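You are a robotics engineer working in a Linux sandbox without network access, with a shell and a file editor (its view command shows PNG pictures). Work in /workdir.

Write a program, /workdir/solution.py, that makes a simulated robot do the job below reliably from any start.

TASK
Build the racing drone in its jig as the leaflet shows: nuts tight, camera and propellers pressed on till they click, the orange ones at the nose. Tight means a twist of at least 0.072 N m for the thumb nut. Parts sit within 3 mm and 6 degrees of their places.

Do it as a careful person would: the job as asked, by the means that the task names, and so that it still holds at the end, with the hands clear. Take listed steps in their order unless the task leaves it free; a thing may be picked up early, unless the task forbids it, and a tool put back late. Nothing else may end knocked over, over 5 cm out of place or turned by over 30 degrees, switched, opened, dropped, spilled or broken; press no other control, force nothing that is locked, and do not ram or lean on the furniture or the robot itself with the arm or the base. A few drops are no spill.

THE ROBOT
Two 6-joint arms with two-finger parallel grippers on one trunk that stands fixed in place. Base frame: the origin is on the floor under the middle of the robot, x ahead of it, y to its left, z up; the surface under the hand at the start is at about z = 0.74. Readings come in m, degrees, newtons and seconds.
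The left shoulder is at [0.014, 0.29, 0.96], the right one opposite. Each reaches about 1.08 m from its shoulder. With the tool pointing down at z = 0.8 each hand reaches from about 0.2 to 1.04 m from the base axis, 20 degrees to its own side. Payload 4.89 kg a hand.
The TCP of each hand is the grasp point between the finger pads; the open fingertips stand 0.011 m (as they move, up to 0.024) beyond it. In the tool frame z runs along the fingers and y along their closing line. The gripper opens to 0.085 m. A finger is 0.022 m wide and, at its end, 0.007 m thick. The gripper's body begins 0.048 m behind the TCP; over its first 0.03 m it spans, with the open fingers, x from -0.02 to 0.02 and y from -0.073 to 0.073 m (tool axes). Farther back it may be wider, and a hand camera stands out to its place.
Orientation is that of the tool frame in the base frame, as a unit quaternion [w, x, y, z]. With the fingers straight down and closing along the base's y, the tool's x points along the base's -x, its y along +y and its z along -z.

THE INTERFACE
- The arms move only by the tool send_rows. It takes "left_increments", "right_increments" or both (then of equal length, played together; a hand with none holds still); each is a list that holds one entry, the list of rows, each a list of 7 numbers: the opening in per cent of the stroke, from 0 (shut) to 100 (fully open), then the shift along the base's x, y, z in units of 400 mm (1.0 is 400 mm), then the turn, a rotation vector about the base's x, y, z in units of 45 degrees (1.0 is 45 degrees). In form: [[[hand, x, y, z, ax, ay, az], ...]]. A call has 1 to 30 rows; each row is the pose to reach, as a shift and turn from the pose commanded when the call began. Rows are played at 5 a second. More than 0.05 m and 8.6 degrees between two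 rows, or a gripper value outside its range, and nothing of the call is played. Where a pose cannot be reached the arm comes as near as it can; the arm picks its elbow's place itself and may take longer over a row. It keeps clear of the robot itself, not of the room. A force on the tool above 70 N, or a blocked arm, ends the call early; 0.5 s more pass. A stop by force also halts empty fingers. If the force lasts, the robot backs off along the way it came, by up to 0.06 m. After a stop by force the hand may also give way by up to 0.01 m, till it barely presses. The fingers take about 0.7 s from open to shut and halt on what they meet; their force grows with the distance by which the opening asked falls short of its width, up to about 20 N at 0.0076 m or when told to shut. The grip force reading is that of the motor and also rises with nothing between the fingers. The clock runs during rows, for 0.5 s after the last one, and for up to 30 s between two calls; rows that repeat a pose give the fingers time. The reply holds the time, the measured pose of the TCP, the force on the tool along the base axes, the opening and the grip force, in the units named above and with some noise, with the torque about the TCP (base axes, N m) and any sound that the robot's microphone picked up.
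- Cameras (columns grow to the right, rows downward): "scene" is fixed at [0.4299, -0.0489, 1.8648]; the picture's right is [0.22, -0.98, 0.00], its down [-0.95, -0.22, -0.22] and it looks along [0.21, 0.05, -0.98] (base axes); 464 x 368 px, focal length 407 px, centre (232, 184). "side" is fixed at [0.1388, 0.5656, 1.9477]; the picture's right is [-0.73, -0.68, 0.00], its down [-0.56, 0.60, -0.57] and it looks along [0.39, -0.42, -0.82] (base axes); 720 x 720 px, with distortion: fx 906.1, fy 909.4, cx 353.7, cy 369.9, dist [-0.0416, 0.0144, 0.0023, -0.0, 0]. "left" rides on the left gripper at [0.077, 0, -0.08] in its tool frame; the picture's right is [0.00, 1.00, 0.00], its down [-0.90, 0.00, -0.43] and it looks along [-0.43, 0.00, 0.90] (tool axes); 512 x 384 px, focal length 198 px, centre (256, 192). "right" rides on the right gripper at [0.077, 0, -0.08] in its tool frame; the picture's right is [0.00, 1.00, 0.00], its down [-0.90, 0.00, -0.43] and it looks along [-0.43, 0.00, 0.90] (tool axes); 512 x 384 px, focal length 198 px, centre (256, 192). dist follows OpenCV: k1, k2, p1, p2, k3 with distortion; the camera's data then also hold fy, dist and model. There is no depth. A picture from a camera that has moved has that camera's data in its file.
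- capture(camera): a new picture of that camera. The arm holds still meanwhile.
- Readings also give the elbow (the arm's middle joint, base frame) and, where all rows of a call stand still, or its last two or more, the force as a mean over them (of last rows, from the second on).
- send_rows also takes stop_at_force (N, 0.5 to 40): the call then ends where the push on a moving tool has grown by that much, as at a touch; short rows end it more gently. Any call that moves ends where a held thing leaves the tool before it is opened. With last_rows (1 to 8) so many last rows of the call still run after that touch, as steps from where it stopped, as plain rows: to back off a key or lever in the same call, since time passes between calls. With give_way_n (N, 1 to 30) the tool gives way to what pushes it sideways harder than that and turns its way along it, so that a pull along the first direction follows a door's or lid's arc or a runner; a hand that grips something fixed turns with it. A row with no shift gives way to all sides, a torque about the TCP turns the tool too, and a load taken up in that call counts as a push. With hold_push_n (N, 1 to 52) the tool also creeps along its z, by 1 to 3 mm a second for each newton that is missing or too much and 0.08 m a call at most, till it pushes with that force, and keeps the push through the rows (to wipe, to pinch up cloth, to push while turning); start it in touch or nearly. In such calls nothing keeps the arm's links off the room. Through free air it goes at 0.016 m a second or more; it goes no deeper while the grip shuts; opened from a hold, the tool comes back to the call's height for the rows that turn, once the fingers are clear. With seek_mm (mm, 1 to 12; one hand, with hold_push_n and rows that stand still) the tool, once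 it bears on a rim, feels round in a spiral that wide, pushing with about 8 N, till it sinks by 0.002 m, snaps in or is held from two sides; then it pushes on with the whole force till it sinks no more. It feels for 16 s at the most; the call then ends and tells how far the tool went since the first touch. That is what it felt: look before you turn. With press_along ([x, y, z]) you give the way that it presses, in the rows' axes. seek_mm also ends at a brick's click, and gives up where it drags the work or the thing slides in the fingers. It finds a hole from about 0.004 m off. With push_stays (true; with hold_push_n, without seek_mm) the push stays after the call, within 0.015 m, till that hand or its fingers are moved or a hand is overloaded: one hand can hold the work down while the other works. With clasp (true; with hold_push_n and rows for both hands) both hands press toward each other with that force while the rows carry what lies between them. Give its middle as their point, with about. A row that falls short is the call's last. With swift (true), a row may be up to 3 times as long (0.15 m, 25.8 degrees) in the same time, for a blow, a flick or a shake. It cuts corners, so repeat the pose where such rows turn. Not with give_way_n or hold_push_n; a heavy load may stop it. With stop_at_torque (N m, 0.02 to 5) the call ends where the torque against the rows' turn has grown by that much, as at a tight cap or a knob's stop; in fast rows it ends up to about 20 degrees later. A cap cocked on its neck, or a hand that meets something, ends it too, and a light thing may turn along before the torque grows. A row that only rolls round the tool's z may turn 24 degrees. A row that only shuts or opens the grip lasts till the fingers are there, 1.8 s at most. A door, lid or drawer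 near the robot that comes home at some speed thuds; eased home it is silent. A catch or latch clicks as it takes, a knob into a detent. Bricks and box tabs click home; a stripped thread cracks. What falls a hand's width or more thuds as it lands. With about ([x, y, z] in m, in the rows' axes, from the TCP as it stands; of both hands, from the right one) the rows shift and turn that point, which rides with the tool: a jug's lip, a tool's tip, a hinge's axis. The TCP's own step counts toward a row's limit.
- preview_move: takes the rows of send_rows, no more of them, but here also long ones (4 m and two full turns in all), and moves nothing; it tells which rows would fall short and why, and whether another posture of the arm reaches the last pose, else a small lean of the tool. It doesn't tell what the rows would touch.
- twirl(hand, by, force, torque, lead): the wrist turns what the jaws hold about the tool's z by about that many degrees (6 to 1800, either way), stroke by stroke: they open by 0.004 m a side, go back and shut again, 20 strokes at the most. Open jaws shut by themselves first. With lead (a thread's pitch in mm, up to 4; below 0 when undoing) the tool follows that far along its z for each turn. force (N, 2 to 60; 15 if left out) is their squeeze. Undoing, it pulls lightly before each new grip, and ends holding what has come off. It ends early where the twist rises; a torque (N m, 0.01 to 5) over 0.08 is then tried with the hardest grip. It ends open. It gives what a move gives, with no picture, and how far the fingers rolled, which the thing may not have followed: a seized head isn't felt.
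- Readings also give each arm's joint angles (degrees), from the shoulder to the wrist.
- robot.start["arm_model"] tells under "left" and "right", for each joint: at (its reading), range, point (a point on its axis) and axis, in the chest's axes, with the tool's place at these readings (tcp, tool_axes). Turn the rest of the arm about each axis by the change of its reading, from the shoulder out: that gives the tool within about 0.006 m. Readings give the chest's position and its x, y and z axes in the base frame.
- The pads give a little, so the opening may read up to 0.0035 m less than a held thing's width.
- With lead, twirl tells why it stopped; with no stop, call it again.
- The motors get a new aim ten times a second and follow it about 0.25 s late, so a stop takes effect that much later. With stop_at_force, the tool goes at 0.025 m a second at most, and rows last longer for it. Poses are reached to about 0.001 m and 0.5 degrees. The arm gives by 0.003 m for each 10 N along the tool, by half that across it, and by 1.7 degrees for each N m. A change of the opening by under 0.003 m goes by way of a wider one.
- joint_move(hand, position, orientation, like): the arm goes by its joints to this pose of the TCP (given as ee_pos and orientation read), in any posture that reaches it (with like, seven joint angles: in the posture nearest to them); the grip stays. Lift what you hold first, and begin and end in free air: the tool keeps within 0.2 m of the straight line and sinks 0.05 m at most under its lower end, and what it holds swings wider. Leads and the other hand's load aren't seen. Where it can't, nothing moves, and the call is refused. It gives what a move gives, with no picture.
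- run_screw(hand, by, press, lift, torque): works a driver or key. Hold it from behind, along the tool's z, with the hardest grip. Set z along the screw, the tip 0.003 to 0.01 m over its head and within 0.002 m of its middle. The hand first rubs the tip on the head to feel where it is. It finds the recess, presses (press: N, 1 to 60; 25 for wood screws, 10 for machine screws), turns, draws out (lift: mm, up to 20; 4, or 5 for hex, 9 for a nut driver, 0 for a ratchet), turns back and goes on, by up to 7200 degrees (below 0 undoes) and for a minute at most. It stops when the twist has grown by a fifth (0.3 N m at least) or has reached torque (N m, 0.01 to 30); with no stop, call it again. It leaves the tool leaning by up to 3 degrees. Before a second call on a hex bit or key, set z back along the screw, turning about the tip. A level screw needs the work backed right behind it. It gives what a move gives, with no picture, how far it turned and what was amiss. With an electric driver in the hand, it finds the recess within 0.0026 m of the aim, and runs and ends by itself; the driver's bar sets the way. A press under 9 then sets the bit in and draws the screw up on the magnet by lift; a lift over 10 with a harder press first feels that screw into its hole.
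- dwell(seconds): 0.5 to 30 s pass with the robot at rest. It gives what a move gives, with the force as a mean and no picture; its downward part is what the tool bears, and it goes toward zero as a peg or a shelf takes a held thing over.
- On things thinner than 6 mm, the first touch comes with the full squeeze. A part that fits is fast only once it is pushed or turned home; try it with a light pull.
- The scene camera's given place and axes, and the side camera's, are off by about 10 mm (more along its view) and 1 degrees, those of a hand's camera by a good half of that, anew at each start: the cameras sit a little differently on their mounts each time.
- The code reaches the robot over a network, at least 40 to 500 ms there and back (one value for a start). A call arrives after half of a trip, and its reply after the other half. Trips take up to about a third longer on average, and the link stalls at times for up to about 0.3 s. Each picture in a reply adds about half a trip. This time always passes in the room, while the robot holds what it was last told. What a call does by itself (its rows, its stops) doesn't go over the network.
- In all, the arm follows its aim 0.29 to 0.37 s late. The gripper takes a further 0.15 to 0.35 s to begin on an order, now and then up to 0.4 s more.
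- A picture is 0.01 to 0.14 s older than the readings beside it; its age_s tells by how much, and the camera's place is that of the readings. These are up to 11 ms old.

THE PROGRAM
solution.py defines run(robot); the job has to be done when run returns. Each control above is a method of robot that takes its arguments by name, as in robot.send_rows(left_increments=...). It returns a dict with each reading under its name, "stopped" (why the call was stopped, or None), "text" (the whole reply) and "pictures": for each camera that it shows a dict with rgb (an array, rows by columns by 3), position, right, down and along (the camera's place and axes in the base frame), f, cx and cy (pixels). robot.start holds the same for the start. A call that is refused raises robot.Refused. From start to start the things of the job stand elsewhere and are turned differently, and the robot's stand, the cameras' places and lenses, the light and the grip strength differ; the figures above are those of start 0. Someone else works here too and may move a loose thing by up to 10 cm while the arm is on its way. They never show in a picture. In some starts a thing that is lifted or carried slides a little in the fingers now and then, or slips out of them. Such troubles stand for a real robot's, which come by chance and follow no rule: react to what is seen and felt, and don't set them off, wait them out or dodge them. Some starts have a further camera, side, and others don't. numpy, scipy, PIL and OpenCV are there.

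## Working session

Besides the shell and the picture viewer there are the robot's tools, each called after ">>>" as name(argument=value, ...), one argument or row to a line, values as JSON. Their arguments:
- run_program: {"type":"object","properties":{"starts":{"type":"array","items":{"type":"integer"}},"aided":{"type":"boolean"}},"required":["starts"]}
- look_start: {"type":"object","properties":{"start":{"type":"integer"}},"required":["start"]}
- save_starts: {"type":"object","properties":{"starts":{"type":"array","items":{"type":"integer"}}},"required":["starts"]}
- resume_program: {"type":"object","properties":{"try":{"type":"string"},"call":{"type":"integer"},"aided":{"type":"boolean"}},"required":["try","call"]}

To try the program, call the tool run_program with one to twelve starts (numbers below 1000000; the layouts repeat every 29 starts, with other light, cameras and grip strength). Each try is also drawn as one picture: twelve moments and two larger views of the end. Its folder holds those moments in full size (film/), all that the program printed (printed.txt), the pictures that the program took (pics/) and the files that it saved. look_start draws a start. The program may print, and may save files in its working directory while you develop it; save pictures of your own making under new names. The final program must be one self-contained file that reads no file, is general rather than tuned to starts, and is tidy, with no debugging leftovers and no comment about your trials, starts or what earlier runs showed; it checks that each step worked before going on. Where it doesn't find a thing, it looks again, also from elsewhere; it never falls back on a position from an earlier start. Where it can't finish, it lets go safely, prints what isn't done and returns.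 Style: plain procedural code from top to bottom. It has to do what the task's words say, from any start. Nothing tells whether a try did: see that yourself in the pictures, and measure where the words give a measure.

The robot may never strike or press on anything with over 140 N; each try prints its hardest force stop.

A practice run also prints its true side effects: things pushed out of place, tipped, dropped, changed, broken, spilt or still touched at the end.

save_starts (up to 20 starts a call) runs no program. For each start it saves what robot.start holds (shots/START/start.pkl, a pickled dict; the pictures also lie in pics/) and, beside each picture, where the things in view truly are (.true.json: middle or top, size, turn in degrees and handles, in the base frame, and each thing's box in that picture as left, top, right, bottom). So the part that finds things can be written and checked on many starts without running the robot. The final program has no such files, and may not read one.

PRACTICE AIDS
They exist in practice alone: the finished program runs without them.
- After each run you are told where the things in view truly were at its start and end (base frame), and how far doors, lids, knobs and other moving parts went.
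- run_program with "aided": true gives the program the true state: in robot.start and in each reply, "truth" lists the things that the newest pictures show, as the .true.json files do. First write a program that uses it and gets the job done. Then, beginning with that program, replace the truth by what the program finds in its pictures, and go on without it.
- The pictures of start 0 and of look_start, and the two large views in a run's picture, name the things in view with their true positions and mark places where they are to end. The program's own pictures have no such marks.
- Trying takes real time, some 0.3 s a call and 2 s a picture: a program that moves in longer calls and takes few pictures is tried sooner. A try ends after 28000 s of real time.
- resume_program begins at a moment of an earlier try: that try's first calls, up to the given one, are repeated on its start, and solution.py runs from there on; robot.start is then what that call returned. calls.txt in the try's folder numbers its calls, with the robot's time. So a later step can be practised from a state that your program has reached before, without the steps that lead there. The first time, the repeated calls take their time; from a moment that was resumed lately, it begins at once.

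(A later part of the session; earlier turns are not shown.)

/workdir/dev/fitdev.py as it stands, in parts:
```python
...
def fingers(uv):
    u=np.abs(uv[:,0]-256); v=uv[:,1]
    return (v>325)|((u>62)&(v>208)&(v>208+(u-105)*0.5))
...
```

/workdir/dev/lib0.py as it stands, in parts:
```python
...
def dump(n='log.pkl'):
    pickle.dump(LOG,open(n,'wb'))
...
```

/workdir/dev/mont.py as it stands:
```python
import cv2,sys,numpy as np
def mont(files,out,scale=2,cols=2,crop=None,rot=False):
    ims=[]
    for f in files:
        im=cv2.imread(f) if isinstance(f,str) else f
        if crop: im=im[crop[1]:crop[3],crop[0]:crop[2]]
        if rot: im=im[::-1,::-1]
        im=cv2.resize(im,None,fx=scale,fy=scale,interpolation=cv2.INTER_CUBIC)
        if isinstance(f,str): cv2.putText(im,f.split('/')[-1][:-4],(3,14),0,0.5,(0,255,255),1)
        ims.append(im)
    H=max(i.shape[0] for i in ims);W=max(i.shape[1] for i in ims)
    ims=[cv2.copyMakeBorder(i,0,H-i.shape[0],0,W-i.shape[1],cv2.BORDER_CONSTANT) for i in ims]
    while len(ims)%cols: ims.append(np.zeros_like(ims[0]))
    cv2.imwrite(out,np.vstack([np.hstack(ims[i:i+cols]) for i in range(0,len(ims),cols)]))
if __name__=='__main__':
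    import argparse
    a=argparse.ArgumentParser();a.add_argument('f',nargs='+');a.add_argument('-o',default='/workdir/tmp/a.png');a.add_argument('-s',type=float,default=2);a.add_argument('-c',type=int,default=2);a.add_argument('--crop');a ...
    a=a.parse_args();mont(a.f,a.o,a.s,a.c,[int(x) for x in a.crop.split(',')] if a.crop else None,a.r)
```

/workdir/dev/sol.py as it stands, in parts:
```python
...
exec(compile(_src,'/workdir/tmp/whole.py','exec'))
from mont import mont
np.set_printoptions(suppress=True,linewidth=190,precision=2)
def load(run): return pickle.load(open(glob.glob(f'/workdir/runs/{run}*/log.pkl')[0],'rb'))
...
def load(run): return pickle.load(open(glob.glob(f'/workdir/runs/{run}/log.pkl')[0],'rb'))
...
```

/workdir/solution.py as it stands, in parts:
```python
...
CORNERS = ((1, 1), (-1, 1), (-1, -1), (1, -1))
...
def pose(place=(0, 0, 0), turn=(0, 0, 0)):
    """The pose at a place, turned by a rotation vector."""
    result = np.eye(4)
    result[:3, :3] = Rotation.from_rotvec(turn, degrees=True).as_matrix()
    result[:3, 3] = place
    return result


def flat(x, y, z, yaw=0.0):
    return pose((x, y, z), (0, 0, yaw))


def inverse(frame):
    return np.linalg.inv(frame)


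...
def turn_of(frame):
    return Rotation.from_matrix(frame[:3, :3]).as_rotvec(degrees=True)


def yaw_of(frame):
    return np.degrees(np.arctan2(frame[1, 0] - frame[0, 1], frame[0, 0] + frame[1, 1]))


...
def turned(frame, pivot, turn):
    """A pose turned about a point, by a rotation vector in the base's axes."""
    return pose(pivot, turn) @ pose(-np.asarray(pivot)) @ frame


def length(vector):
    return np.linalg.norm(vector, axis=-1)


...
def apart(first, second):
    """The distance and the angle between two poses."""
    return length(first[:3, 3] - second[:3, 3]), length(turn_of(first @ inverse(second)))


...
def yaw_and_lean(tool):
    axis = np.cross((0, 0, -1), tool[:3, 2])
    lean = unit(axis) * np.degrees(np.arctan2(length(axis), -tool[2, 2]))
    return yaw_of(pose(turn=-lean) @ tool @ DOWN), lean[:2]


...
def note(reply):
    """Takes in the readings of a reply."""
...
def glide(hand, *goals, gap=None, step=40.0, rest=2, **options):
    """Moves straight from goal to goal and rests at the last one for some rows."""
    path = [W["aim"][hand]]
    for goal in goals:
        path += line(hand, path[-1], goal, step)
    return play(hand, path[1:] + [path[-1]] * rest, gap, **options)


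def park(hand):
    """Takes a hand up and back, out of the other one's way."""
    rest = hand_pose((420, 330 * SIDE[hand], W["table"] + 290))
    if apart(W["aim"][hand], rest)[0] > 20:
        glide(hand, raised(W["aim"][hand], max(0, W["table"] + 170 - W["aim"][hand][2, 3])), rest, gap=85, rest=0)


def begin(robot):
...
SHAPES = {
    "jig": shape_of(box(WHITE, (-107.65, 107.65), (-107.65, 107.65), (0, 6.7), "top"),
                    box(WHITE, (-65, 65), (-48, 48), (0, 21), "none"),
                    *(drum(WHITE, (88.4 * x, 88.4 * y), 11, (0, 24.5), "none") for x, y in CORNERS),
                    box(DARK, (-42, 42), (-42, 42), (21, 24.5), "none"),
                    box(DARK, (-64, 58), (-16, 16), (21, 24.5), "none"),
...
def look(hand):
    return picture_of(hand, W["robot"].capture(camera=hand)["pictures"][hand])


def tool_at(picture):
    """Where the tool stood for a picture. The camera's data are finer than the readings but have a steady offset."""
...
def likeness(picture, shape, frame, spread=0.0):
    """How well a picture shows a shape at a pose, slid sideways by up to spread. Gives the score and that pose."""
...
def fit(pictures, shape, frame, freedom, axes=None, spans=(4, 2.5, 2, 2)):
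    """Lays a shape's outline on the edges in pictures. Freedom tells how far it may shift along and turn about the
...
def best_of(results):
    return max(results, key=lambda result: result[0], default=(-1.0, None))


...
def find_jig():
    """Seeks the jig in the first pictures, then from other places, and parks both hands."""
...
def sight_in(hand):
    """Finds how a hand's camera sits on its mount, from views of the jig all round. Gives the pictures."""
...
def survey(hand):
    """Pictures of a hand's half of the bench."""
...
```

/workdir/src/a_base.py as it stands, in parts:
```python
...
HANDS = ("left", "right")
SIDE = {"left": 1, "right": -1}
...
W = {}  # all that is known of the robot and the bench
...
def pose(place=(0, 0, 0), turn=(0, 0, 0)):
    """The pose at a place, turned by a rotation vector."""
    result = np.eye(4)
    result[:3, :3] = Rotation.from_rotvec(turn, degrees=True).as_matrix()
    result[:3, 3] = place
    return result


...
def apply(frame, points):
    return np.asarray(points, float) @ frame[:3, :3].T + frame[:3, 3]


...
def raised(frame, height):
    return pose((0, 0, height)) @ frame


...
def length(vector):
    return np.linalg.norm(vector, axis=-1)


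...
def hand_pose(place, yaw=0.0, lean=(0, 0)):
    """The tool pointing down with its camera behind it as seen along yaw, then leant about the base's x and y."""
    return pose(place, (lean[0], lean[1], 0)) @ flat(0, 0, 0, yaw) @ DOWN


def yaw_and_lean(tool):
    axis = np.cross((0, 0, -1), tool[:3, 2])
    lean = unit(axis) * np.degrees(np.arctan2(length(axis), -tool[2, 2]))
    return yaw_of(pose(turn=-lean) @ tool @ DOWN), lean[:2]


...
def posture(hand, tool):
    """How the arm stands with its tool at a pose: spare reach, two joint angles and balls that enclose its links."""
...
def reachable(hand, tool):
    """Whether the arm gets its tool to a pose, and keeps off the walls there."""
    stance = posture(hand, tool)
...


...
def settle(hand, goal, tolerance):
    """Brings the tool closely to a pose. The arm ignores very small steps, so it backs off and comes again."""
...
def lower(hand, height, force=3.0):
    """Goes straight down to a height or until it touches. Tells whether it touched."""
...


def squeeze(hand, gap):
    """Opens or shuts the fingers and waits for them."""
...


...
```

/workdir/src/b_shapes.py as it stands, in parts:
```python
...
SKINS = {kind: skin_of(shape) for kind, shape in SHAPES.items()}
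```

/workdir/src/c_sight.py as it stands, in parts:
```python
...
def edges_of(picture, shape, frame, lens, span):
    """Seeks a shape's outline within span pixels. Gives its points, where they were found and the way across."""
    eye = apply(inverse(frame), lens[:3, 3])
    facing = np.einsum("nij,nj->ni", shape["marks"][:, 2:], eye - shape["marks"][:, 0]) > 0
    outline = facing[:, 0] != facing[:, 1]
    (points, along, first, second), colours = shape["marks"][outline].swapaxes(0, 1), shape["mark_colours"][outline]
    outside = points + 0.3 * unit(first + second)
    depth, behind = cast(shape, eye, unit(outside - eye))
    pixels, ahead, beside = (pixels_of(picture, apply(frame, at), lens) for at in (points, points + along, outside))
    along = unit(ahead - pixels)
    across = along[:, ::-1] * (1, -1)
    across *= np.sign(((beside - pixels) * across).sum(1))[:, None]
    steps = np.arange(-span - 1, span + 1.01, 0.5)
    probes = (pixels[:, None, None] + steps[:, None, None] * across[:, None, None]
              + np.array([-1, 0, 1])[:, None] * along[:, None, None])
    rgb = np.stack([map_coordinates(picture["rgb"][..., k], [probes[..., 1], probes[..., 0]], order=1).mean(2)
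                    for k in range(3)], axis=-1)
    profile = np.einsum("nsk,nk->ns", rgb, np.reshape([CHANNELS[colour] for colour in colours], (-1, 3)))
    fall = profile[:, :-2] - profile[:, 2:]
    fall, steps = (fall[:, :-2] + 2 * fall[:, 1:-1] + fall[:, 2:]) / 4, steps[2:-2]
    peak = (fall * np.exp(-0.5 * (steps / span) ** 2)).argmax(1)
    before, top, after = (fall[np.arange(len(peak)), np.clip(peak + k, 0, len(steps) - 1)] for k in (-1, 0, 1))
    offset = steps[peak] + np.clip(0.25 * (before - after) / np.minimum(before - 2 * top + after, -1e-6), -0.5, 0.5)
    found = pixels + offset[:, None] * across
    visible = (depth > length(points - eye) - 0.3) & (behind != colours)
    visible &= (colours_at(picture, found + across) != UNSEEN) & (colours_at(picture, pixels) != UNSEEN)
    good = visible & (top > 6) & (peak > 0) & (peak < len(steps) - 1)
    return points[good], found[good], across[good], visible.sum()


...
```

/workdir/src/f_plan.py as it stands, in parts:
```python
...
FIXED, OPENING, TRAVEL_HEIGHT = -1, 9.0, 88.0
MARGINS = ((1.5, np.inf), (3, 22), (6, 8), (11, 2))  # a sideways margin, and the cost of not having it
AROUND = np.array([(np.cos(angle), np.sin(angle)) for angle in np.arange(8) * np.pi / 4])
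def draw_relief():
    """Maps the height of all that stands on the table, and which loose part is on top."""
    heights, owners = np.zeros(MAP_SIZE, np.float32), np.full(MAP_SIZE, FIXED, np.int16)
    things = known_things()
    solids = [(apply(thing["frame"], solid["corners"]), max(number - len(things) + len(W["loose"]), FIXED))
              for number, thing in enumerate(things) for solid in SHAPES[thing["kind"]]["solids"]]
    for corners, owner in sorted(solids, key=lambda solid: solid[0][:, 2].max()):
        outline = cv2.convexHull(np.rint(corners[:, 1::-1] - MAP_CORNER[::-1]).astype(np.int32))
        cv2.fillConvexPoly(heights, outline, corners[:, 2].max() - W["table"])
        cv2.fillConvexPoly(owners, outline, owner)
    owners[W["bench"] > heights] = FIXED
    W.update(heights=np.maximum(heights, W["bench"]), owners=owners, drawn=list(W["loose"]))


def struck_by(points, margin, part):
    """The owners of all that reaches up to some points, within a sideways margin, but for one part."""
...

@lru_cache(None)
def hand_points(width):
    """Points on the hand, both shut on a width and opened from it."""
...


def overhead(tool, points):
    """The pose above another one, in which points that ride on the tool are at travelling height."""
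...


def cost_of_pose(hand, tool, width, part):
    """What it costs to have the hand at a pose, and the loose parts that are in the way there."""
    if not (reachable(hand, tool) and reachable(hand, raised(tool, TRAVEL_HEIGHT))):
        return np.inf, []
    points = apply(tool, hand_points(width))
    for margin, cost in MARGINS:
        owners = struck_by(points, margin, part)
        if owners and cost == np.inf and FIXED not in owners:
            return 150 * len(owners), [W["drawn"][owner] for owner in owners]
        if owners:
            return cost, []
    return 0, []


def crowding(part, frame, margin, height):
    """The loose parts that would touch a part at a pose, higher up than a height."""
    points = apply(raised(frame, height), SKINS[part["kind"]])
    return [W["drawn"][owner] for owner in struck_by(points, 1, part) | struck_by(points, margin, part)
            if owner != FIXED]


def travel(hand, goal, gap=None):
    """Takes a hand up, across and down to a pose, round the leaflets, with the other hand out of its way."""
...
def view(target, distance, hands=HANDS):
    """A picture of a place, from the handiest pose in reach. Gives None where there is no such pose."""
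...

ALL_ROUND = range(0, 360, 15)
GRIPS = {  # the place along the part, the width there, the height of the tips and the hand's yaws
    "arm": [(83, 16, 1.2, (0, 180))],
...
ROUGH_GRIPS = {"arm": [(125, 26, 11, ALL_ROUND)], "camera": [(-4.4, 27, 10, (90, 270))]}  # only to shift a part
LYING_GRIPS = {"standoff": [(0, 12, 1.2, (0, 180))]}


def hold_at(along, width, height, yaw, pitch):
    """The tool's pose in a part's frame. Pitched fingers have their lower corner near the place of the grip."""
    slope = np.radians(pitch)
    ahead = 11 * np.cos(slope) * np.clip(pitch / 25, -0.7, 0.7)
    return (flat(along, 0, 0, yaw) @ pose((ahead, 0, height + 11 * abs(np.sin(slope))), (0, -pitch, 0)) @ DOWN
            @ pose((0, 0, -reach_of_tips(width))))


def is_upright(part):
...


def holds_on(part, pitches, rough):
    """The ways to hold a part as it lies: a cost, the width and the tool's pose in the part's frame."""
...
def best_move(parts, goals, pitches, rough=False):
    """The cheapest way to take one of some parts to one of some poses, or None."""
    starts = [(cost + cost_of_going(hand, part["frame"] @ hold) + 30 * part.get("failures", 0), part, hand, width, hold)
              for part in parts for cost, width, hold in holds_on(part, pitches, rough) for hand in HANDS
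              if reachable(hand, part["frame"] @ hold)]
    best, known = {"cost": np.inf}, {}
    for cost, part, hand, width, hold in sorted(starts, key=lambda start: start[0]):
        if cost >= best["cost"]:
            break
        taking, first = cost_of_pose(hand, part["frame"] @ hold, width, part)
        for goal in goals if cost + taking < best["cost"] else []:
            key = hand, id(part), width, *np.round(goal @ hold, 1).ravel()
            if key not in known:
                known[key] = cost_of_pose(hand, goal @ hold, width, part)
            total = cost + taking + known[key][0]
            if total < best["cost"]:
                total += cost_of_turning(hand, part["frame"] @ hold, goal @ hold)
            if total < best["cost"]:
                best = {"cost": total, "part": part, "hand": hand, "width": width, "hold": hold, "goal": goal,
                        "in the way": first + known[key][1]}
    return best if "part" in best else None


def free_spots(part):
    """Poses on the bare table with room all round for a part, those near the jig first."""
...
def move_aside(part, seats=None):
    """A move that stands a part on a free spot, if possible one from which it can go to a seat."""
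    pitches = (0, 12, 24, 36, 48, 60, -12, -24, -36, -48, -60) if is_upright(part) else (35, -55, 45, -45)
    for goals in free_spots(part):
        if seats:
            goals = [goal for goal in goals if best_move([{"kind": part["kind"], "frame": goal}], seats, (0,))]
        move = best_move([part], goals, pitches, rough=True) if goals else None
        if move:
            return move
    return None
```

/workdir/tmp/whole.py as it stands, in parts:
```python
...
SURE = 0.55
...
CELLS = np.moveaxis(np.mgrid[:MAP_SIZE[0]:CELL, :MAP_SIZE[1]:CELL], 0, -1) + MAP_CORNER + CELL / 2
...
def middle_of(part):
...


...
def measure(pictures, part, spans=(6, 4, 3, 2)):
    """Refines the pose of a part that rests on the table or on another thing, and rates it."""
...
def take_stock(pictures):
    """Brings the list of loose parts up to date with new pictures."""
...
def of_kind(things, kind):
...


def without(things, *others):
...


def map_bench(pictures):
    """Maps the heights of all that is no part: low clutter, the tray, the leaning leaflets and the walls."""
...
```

```bash
cd /workdir; python3 - <<'E'
s=open('src/a_base.py').read()
s=s.replace("result[:3, :3] = Rotation.from_rotvec(turn, degrees=True).as_matrix()","result[:3, :3] = cv2.Rodrigues(np.radians(turn, dtype=float))[0]")
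s=s.replace('''    return np.linalg.norm(vector, axis=-1)
''','''    return np.sqrt(np.square(vector).sum(-1))


def cross(first, second):
    return np.array([first[k - 2] * second[k - 1] - first[k - 1] * second[k - 2] for k in range(3)])
''')
s=s.replace("np.cross(","cross(")
open('src/a_base.py','w').write(s)
s=open('src/f_plan.py').read()
s=s.replace('''def hold_at(''','''@lru_cache(None)
def hold_at(''')
s=s.replace('''        if seats:
            goals = [goal for goal in goals if best_move([{"kind": part["kind"], "frame": goal}], seats, (0,))]
        move = best_move([part], goals, pitches, rough=True) if goals else None
        if move:
            return move
    return None''','''        move = best_move([part], goals, pitches, rough=True)
        while move and seats and not best_move([{"kind": part["kind"], "frame": move["goal"]}], seats, FINE_PITCHES):
            goals = without(goals, move["goal"])
            move = best_move([part], goals, pitches, rough=True)
        if move:
            return move
    return None''')
s=s.replace('''ALL_ROUND = range(0, 360, 15)
''','''ALL_ROUND, FINE_PITCHES = range(0, 360, 15), (0, 8, 16, -8, -16)
''')
s=s.replace('''W.update(heights=np.maximum(heights, W["bench"]), owners=owners, drawn=list(W["loose"]))''','''W.update(heights=np.maximum(heights, W["bench"]), owners=owners, drawn=list(W["loose"]), costs={})''')
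s=s.replace('''    best, known = {"cost": np.inf}, {}
''','''    best = {"cost": np.inf}
''')
s=s.replace('''            key = hand, id(part), width, *np.round(goal @ hold, 1).ravel()
            if key not in known:
                known[key] = cost_of_pose(hand, goal @ hold, width, part)
            total = cost + taking + known[key][0]
''','''            leaving, second = cost_of_pose(hand, goal @ hold, width, part)
            total = cost + taking + leaving
''').replace("first + known[key][1]","first + second")
a=s.index("def cost_of_pose"); b=s.index("def crowding")
s=s[:a]+'''def cost_of_pose(hand, tool, width, part):
    """What it costs to have the hand at a pose, and the loose parts that are in the way there."""
    key = hand, width, id(part), np.rint(tool * 20 + 0.01).astype(int).tobytes()
    if key not in W["costs"]:
        fits = reachable(hand, tool) and reachable(hand, raised(tool, TRAVEL_HEIGHT))
        W["costs"][key] = cost_of_room(apply(tool, hand_points(width)), part) if fits else (np.inf, [])
    return W["costs"][key]


def cost_of_room(points, part):
    for margin, cost in MARGINS:
        owners = struck_by(points, margin, part)
        if owners and cost == np.inf and FIXED not in owners:
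            return 150 * len(owners), [W["drawn"][owner] for owner in owners]
        if owners:
            return cost, []
    return 0, []


'''+s[b:]
open('src/f_plan.py','w').write(s)
E
cat > dev/t10.py <<'E'
from sol import *
for s in (3,23):
    W.clear(); W.update(pickle.load(open(f'/workdir/tmp/W{s}.pkl','rb'))); W['load']={h:None for h in HANDS}; W['aim']={h:hand_pose((420,330*SIDE[h],1030)) for h in HANDS}
    draw_relief(); p=[p for p in W['loose'] if not is_upright(p)][0]; print(p['frame'])
    g=free_spots(p)[0][0]
    for c,w,h in holds_on(p,(35,-55),True):
        t=p['frame']@h; print(c,t[:3,3],t[:3,2],reachable('right',t),posture('right',t)['roll'],struck_by(apply(t,hand_points(w)),1.5,p),apply(t,hand_points(w))[:,2].min(),'|',(g@h)[:3,2],apply(g@h,hand_points(w))[:,2].min())
E
cd dev; python3 t10.py
```

```text
[[  -0.     -0.99   -0.1   653.73]
 [   0.     -0.1     0.99 -118.5 ]
 [  -1.      0.      0.    745.82]
 [   0.      0.      0.      1.  ]]
42.0 [ 652.98 -111.39  767.58] [-0.06  0.57 -0.82] True -93.1259582510336 set() 741.2000000000002 | [0.82 0.   0.57] 542.6480814777112
77.0 [650.54 -88.12 764.26] [ 0.09 -0.81 -0.57] True -48.42759064182145 {np.int16(-1)} 741.2000000000002 | [ 0.57 -0.   -0.82] 744.1741206402354
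42.0 [651.36 -95.98 767.58] [ 0.06 -0.57 -0.82] True 116.55535903569124 {np.int16(-1)} 741.2000000000002 | [ 0.82 -0.   -0.57] 739.5818567717959
77.0 [ 653.8  -119.25  764.26] [-0.09  0.81 -0.57] True 74.8427798615104 set() 741.2000000000002 | [0.57 0.   0.82] 474.967486648907
[[   0.     -0.07    1.    810.66]
 [   0.      1.      0.07 -324.74]
 [  -1.      0.      0.    745.82]
 [   0.      0.      0.      1.  ]]
42.0 [ 817.8  -324.26  767.58] [ 0.57  0.04 -0.82] True -6.841050513239946 set() 741.2 | [0.82 0.   0.57] 542.6480814777112
77.0 [ 841.14 -322.67  764.26] [-0.82 -0.06 -0.57] False -3.0185287197601296 set() 741.2 | [ 0.57 -0.   -0.82] 744.1741206402354
42.0 [ 833.25 -323.2   767.58] [-0.57 -0.04 -0.82] False 175.37378492557627 set() 741.2 | [ 0.82  0.   -0.57] 739.5818567717959
77.0 [ 809.91 -324.79  764.26] [ 0.82  0.06 -0.57] False 174.5980231684714 set() 741.2 | [ 0.57 -0.    0.82] 474.96748664890697
```

```bash
cd /workdir; python3 - <<'E'
s=open('src/f_plan.py').read()
s=s.replace('LYING_GRIPS = {"standoff": [(0, 12, 1.2, (0, 180))]}','LYING_GRIPS = {"standoff": [(7, 12, 1.2, (0, 180))]}')
s=s.replace('''    for goals in free_spots(part):
        move =''','''    for goals, _ in product(free_spots(part), range(1 if is_upright(part) else 2)):
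        if not is_upright(part):
            part["frame"] = part["frame"] @ pose((0, 0, 29.8), (180, 0, 0))
        move =''')
open('src/f_plan.py','w').write(s)
E
cat > src/g_work.py <<'E'


# ---------------------------------------------------------------- handling a part

def examine(pictures, part):
    """Measures a part from close by. Tells whether it lies as it was thought to."""
    if not any(part is other for other in W["loose"]):
        return False
    before, middle = part["frame"], middle_of(part)
    ways = [likeness(pictures[-1], SHAPES[part["kind"]], turned(before, middle, (0, 0, yaw)), 6)
            for yaw in (0, 90, 180, 270)]
    part["frame"] = best_of((score + 0.1 * (number == 0), frame) for number, (score, frame) in enumerate(ways))[1]
    measure(pictures, part)
    print("  examine", part["kind"], np.round([way[0] for way in ways], 2), xyz(part["frame"]), round(part["score"], 2), "moved", middle_of(part) - middle)  # dev
    if part["score"] < 0.3:
        W["loose"] = without(W["loose"], part)
        take_stock(pictures[-1:])
    return part["score"] >= 0.3 and length(middle_of(part) - middle) < 15 and apart(before, part["frame"])[1] < 20


def pick_up(move):
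    """Looks at a part on the way down to it, grips it and lifts it. Tells whether the hand holds it."""
    part, hand, width, hold = move["part"], move["hand"], move["width"], move["hold"]
    travel(hand, overhead(part["frame"] @ hold, hand_points(width)), width + OPENING)
    tag("A " + part["kind"])  # dev
    pictures = [look(hand)]
    take_stock(pictures)
    if not examine(pictures, part):
        return False
    glide(hand, raised(part["frame"] @ hold, 24))
    tag("B " + part["kind"])  # dev
    pictures.append(look(hand))
    if not examine(pictures, part):
        return False
    draw_relief()
    grip = part["frame"] @ hold
    if cost_of_pose(hand, grip, width, part)[0] > 100:
        print("  no room")  # dev
        return False
    glide(hand, raised(grip, 14), rest=0)
    touched = glide(hand, grip, step=4, stop_at_force=4)["stopped"]
    say(hand, "at grip")  # dev
    if not touched and settle(hand, grip, 0.9):
        squeeze(hand, 0)
        say(hand, "shut")  # dev
        if abs(W["gap"][hand] - width) < 3:
            slip = (inverse(grip) @ W["tool"][hand])[:3, 3]
            W["load"][hand] = {"kind": part["kind"], "hold": hold @ pose(slip * (1, 0, 1)), "width": W["gap"][hand]}
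            W["loose"] = without(W["loose"], part)
            glide(hand, raised(W["aim"][hand], 10), step=5, rest=0)
            return True
        squeeze(hand, width + OPENING)
    part["failures"] = part.get("failures", 0) + 1
    return False


def holds_load(hand):
    return abs(W["gap"][hand] - W["load"][hand]["width"]) < 3


def check_load(hand):
    """Looks how the part sits in the fingers."""
    tag("load " + W["load"][hand]["kind"])  # dev
    load, picture = W["load"][hand], look(hand)
    shape, tool = SHAPES[load["kind"]], tool_at(picture)
    expected = tool @ inverse(load["hold"])
    for freedom in ((2, 0.5, 0, 0, 0, 0), (2, 0.5, 2, 0.5, 4, 0.5)):  # dev
        frame, _, met = fit([picture], shape, expected, freedom, tool @ pose((0, 0, 22)))  # dev
        change = inverse(tool @ pose((0, 0, 22))) @ frame @ inverse(expected) @ tool @ pose((0, 0, 22))  # dev
        print("  load", change[:3, 3], turn_of(change), round(met, 2), round(likeness(picture, shape, frame)[0], 2))  # dev
    return picture


def let_go(hand):
    """Opens the fingers and lifts them clear. Gives the part as it should now stand."""
    load, W["load"][hand] = W["load"][hand], None
    part = {"kind": load["kind"], "frame": W["tool"][hand] @ inverse(load["hold"]), "score": SURE}
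    squeeze(hand, load["width"] + OPENING)
    glide(hand, raised(W["aim"][hand], 10), raised(W["aim"][hand], 40), step=15)
    return part


def put_down(hand, goal):
    """Stands the load on the table."""
    tool = goal @ W["load"][hand]["hold"]
    travel(hand, raised(tool, 12))
    lower(hand, tool[2, 3] - 6, 2.5)
    say(hand, "put down")  # dev
    part = let_go(hand)
    part["frame"] = goal
    W["loose"].append(part)


ENTRY = {"arm": 48, "speed controller": 25, "flight controller": 16, "camera": 7.5, "standoff": 43, "top plate": 13,
         "nut": 10, "orange propeller": 9, "teal propeller": 9}  # the height over its seat at which a part engages
RING = [(0, 0)] + [radius * AROUND[k] for radius in (1.2, 2.4) for k in (0, 4, 2, 6, 1, 5, 3, 7)]


def put_on(hand, seat):
    """Lowers the load on its seat."""
    kind = W["load"][hand]["kind"]
    travel(hand, overhead(W["aim"][hand], apply(inverse(W["load"][hand]["hold"]), SKINS[kind])))  # dev
    check_load(hand)  # dev
    travel(hand, raised(seat @ W["load"][hand]["hold"], ENTRY[kind] + 5))
    say(hand, "hover")  # dev
    if not holds_load(hand):
        W["load"][hand] = None
        return False
    check_load(hand)
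    height = ENTRY[kind] + 2
    for x, y in RING[:5]:
        goal = pose((x, y, 0)) @ seat @ W["load"][hand]["hold"]
        settle(hand, raised(goal, height + 3), 0.4)
        say(hand, "settled")  # dev
        lower(hand, goal[2, 3] - 4)
        height = W["tool"][hand][2, 3] - goal[2, 3]
        say(hand, f"touch {height:.1f} side {W['tool'][hand][:2, 3] - goal[:2, 3]}")  # dev
        if height < 1.5 or kind == "nut" or (kind[-4:] in ("mera", "ller") and kind[0] in "cot" and height < ENTRY[kind] - 2):
            break
    if kind == "nut":
        for _ in range(6):
            reply = note(W["robot"].twirl(hand=hand, by=720, force=15, torque=0.1, lead=0.7))
            W["aim"][hand] = W["tool"][hand]
            say(hand, f"twirl {W['tool'][hand][2, 3] - goal[2, 3]:.1f}")  # dev
            tag("twirled"); look(hand)  # dev
            if reply["stopped"]:
                break
    elif kind == "camera" or kind.endswith("propeller"):
        for force in (8, 8, 8, 8):
            lower(hand, goal[2, 3] - 14, force)
            say(hand, f"press {W['tool'][hand][2, 3] - goal[2, 3]:.1f}")  # dev
            if W["force"][hand][2] > 28:
                break
        glide(hand, raised(W["aim"][hand], W["force"][hand][2] / 3.5))
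        say(hand, f"eased {W['tool'][hand][2, 3] - goal[2, 3]:.1f}")  # dev
    part = let_go(hand)
    part["frame"] = seat
    W["built"].append(part)
    tag("seated " + kind)  # dev
    picture = look(hand)
    frame, _, met = fit([picture], SHAPES[kind], seat, (2, 2, 0, 0, 0, 3))
    print("  seated", xyz(inverse(seat) @ frame), round(met, 2), round(likeness(picture, SHAPES[kind], seat)[0], 2))  # dev
    return True


# ---------------------------------------------------------------- the job

def steps():
    """The leaflet's steps: the kind of part, and the poses that it may have in its seat."""
    jig = W["jig"]
    return ([("arm", [jig @ flat(0, 0, 24.5, yaw)]) for yaw in (-45, 45, -135, 135)]
            + [("speed controller", [jig @ flat(0, 0, 29.5)]), ("flight controller", [jig @ flat(0, 0, 38.5)]),
               ("camera", [jig @ flat(-50.8, 0, 24.5)])]
            + [("standoff", [jig @ flat(34 * x, 34 * y, 29.5, yaw) for yaw in ALL_ROUND]) for x, y in CORNERS]
            + [("top plate", [jig @ flat(0, 0, 59.5, yaw) for yaw in (0, 180)])]
            + [("nut", [jig @ flat(34 * x, 34 * y, 62.5, yaw) for yaw in ALL_ROUND]) for x, y in CORNERS]
            + [(("teal" if abs(yaw) < 90 else "orange") + " propeller",
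                [jig @ flat(0, 0, 0, yaw) @ flat(125, 0, 49.5, turn) for turn in (0, 180)])
               for yaw in (45, -45, 135, -135)])


def hunt(kind, near):
    """Looks over the bench for a kind of part, first round a place."""
    places = CELLS[::45, ::55][W["bare"][::45, ::55]]
    for place in [near[:2], *places[length(places - near[:2]).argsort()]]:
        picture = view(np.append(place, W["table"]), 280)
        if picture:
            take_stock([picture])
        if of_kind(W["loose"], kind):
            return True
    return False


def next_move(kind, seats):
    """The move that seats a part of a kind, or else one that makes way for it; and whether it is the former."""
    draw_relief()
    parts = of_kind(W["loose"], kind)
    move = best_move(parts, seats, (0,) if kind == "nut" else FINE_PITCHES)
    final = move is not None
    for part in sorted(parts, key=lambda part: part.get("failures", 0)):
        move = move or move_aside(part, seats)
    for _ in range(3):
        if move:
            part = move["part"]
            others = move["in the way"] + crowding(part, part["frame"], 2, 10) + crowding(part, move["goal"], 5, 0)
            clearing = move_aside(others[0]) if others else None
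            if clearing:
                move, final = clearing, False
    return move, final


def install(kind, seats):
    """Brings a part of a kind to its seat. Tells whether it is there."""
    near = W["jig"][:3, 3]
    for _ in range(10):
        if not of_kind(W["loose"], kind) and not hunt(kind, near):
            return False
        move, final = next_move(kind, seats)
        if move is None:
            return False
        hand, near = move["hand"], middle_of(move["part"])
        print("MOVE", move["part"]["kind"], hand, "final" if final else "aside", round(move["cost"]), xyz(move["part"]["frame"]), "tool", *yaw_and_lean(move["part"]["frame"] @ move["hold"]), "->", xyz(move["goal"]), *yaw_and_lean(move["goal"] @ move["hold"]))  # dev
        if not pick_up(move):
            continue
        if not final:
            put_down(hand, move["goal"])
        elif put_on(hand, move["goal"]):
            return True
    return False


def prepare():
    """Finds the jig, sights in both cameras and takes stock of the bench."""
    if not find_jig():
        return False
    round_jig, over_bench = [], []
    for hand in HANDS:
        tag("cal")  # dev
        round_jig += sight_in(hand)
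        tag("survey")  # dev
        over_bench += survey(hand)
        park(hand)
    take_stock(over_bench)
    map_bench(over_bench + round_jig)
    print("jig", xyz(W["jig"]), "stock", [(part["kind"], round(float(part["score"]), 2)) for part in W["loose"]])  # dev
    return len(W["sighted"]) == 2


def run(robot):
    begin(robot)
    if not resumed():  # dev
        prepare()
    for kind, seats in steps()[len(W["built"]):]:
        checkpoint()  # dev
        if not install(kind, seats):
            print("Not done:", kind)
            break
    for hand in HANDS:
        park(hand)
E
cat > src/z_log.py <<'E'


# ---- development only
import pickle as _pk, time as _tm, traceback as _tb, sys as _sys, os as _os
np.set_printoptions(suppress=True, linewidth=170, precision=2)
LOG = []
RESUME = None
class _Spy:
    def __init__(s, robot):
        s._r = robot; s.start = robot.start; s.Refused = robot.Refused; LOG.append(("start", {}, robot.start))
    def __getattr__(s, name):
        def call(**kw):
            try:
                r = getattr(s._r, name)(**kw)
            except s.Refused as e:
                LOG.append((name, kw, {"refused": str(e)})); raise
            LOG.append((name, kw, r)); return r
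        return call
def tag(t): LOG.append(("tag", {}, t))
def xyz(f): return np.r_[f[:3, 3], yaw_of(f)]
def _n(): return sum(l[0] not in ('tag', 'start') for l in LOG) + W.get("n0", 0)
def extra(r): return [l for l in r["text"].split("\n") if not l.startswith(("left_", "right_", "chest", "clock", "stops so")) and "joints allow" not in l]
def say(hand, t=""):
    r = W["reply"]; e = W["tool"][hand][:3, 3] - W["aim"][hand][:3, 3]
    print(f"  #{_n()} t={r['clock']} {t}: err", e, "F", W["force"][hand], "gap", round(W["gap"][hand], 1), *extra(r))
def checkpoint():
    print("CHECKPOINT", _n(), "built", len(W["built"]), "cpu", round(_tm.process_time()))
    keep = {k: v for k, v in W.items() if k not in ("robot", "reply", "heights", "owners", "costs", "drawn")}
    if "bench" in keep: keep["bench"] = keep["bench"][::4, ::4].copy()
    _pk.dump(keep, open(f"ck{_n()}.pkl", "wb"))
def resumed():
    if not RESUME: return False
    W.update(_pk.load(open(RESUME, "rb"))); W["bench"] = np.kron(W["bench"], np.ones((4, 4))).astype(np.float32)
    W["n0"] = int(RESUME.split("ck")[-1][:-4]); note(W["robot"].start)
    return True
_run = run
def run(robot):
    t = _tm.time(); out = _sys.stdout; _sys.stdout = open("out.txt", "w", buffering=1)
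    try:
        _run(_Spy(robot))
    except Exception:
        _tb.print_exc(file=_sys.stdout); _tb.print_exc(limit=-2, file=out)
    finally:
        _sys.stdout.close(); _sys.stdout = out
        _pk.dump(LOG, open("log.pkl", "wb")); print("real", round(_tm.time() - t), "cpu", round(_tm.process_time()), "".join(open("out.txt").readlines()[-1:])[:300])
E
cat > mk.sh <<'E'
#!/bin/bash
# mk.sh dev [checkpoint] | mk.sh final
cd /workdir/src
if [ "$1" = final ]; then cat [a-w]_*.py | grep -v '# dev$' > ../solution.py
else cat [a-w]_*.py $EXTRA z_log.py > ../solution.py; [ -n "$2" ] && echo "RESUME = '/workdir/runs/$2.pkl'" >> ../solution.py; fi
python3 -m py_compile ../solution.py
E
sed -i "s|^from mont import mont|from mont import mont\ndef tag(t): pass|" dev/sol.py
./mk.sh dev; cd dev; python3 t9.py
```

```text
{'jig': 25398, 'arm': 1956, 'speed controller': 2082, 'flight controller': 1408, 'camera': 348, 'standoff': 224, 'top plate': 2886, 'nut': 160, 'orange propeller': 848, 'teal propeller': 848} 5376
0 *arml:12/21 *camel:24/33 stanr:8/20 stanr:8/23 *nutr:12/18 *nutr:12/25 tealr:8/13 9.8
1 *fligl:12/20 stanr:8/21 *nutr:12/19 *nutr:12/18 10.2
3 stanr:8/24 *stanr:35/50 *nutr:24/35 7.8
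4 tealr:8/13 8.9
9 armr:16/40 stanr:8/22 *nutr:24/34 *nutr:12/20 10.1
10 top r:8/17 *nutr:24/35 9.5
14 *stanr:0/3 12.5
19 *arml:12/21 *stanr:24/35 *nutr:24/36 *nutr:12/20 tealr:8/13 11.0
23 *stanr:0/6 came:NONE *stanr:35/56 *nutr:24/33 *nutr:12/19 *nutr:12/20 tealr:16/26 11.5
27 arml:8/22 arml:8/20 *arml:36/48 *stanl:0/2 stanr:8/22 stanr:8/19 top r:16/26 *nutr:24/34 tealr:8/16 9.1
```

>>> run_program(
  starts=[0,4],
)

```text
start 0: the program ran to its end; ended at 1592 s after 578 calls; force stops 0; side effects: none; picture: runs/011_start0/film.png
truly, at the start (base frame, m): motor arm middle [0.512, 0.198, 0.757], turned -40.0 degrees; motor arm middle [0.931, 0.011, 0.757], turned 73.0 degrees; motor arm middle [0.541, 0.053, 0.757], turned 119.0 degrees; motor arm middle [0.83, 0.197, 0.757], turned -99.0 degrees; speed controller middle [0.595, 0.331, 0.744], turned -158.0 degrees; flight controller middle [0.749, 0.29, 0.744], turned -82.0 degrees; standoff middle [0.755, -0.493, 0.755], turned 158.0 degrees; standoff middle [0.916, -0.085, 0.755], turned 137.0 degrees; standoff middle [0.759, -0.407, 0.755], turned -163.0 degrees; standoff middle [0.631, -0.269, 0.755], turned 124.0 degrees; top plate middle [0.642, -0.458, 0.745], turned 137.0 degrees; push-on propeller middle [0.599, -0.194, 0.748], turned -166.0 degrees; push-on propeller middle [0.788, -0.232, 0.748], turned -87.0 degrees; push-on propeller middle [0.728, -0.237, 0.748], turned -102.0 degrees; push-on propeller middle [0.834, -0.252, 0.748], turned -88.0 degrees; thumb nut middle [0.971, -0.272, 0.745], turned 157.0 degrees
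truly, at the end (base frame, m): motor arm middle [0.822, -0.085, 0.782], turned -45.0 degrees; motor arm middle [0.712, 0.024, 0.782], turned 135.0 degrees; motor arm middle [0.821, 0.024, 0.782], turned 45.0 degrees; motor arm middle [0.712, -0.085, 0.782], turned -135.0 degrees; speed controller middle [0.777, -0.03, 0.776], turned -90.0 degrees; flight controller middle [0.767, -0.031, 0.785], turned -90.0 degrees; standoff middle [0.801, -0.065, 0.786], turned 155.0 degrees; standoff middle [0.733, -0.065, 0.786], turned 141.0 degrees; standoff middle [0.733, 0.003, 0.786], turned -159.0 degrees; standoff middle [0.8, 0.004, 0.786], turned 113.0 degrees; top plate middle [0.767, -0.031, 0.806], turned 90.0 degrees; push-on propeller middle [0.679, -0.119, 0.799], turned -135.0 degrees; push-on propeller middle [0.854, 0.058, 0.799], turned -134.0 degrees; push-on propeller middle [0.679, 0.058, 0.799], turned -44.0 degrees; push-on propeller middle [0.856, -0.119, 0.799], turned -44.0 degrees; thumb nut middle [0.733, -0.065, 0.809], turned 137.0 degrees
real 4207 cpu 44   seated [-1.09 -0.53  0.    0.21] 0.85 0.77

start 4: the program ran to its end; ended at 1422 s after 619 calls; force stops 0; side effects: none; picture: runs/011_start4/film.png
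truly, at the start (base frame, m): motor arm middle [0.934, 0.402, 0.757], turned 33.0 degrees; motor arm middle [0.837, 0.215, 0.757], turned 76.0 degrees; motor arm middle [0.567, 0.302, 0.757], turned 105.0 degrees; motor arm middle [0.88, 0.039, 0.757], turned 75.0 degrees; speed controller middle [0.721, 0.397, 0.744], turned 7.0 degrees; flight controller middle [0.831, 0.461, 0.744], turned 45.0 degrees; standoff middle [0.74, -0.052, 0.763], turned -156.0 degrees; standoff middle [0.931, -0.362, 0.755], turned 65.0 degrees; standoff middle [0.931, -0.298, 0.755], turned -26.0 degrees; standoff middle [0.633, -0.12, 0.755], turned 165.0 degrees; top plate middle [0.611, -0.368, 0.745], turned 25.0 degrees; push-on propeller middle [0.513, -0.174, 0.748], turned -166.0 degrees; push-on propeller middle [0.746, -0.198, 0.748], turned -91.0 degrees; push-on propeller middle [0.598, -0.267, 0.748], turned 9.0 degrees; push-on propeller middle [0.708, -0.259, 0.748], turned -92.0 degrees; thumb nut middle [0.925, -0.23, 0.745], turned -74.0 degrees
truly, at the end (base frame, m): motor arm middle [0.771, -0.036, 0.782], turned -45.0 degrees; motor arm middle [0.662, -0.034, 0.782], turned -135.0 degrees; motor arm middle [0.663, 0.074, 0.782], turned 135.0 degrees; motor arm middle [0.771, 0.074, 0.782], turned 45.0 degrees; speed controller middle [0.727, 0.019, 0.776], turned -91.0 degrees; flight controller middle [0.717, 0.019, 0.785], turned -91.0 degrees; standoff middle [0.758, -0.025, 0.777], turned 137.0 degrees; standoff middle [0.682, -0.014, 0.786], turned 48.0 degrees; standoff middle [0.683, 0.054, 0.786], turned -7.0 degrees; standoff middle [0.751, 0.053, 0.786], turned 161.0 degrees; top plate middle [0.717, 0.02, 0.806], turned 89.0 degrees; push-on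 propeller middle [0.629, -0.068, 0.799], turned -136.0 degrees; push-on propeller middle [0.805, 0.108, 0.799], turned -136.0 degrees; push-on propeller middle [0.629, 0.108, 0.799], turned -45.0 degrees; push-on propeller middle [0.805, -0.07, 0.799], turned -45.0 degrees; thumb nut middle [0.75, -0.015, 0.809], turned 24.0 degrees
real 3543 cpu 47   seated [ 0.24 -0.38  0.   -0.17] 0.91 0.92
```

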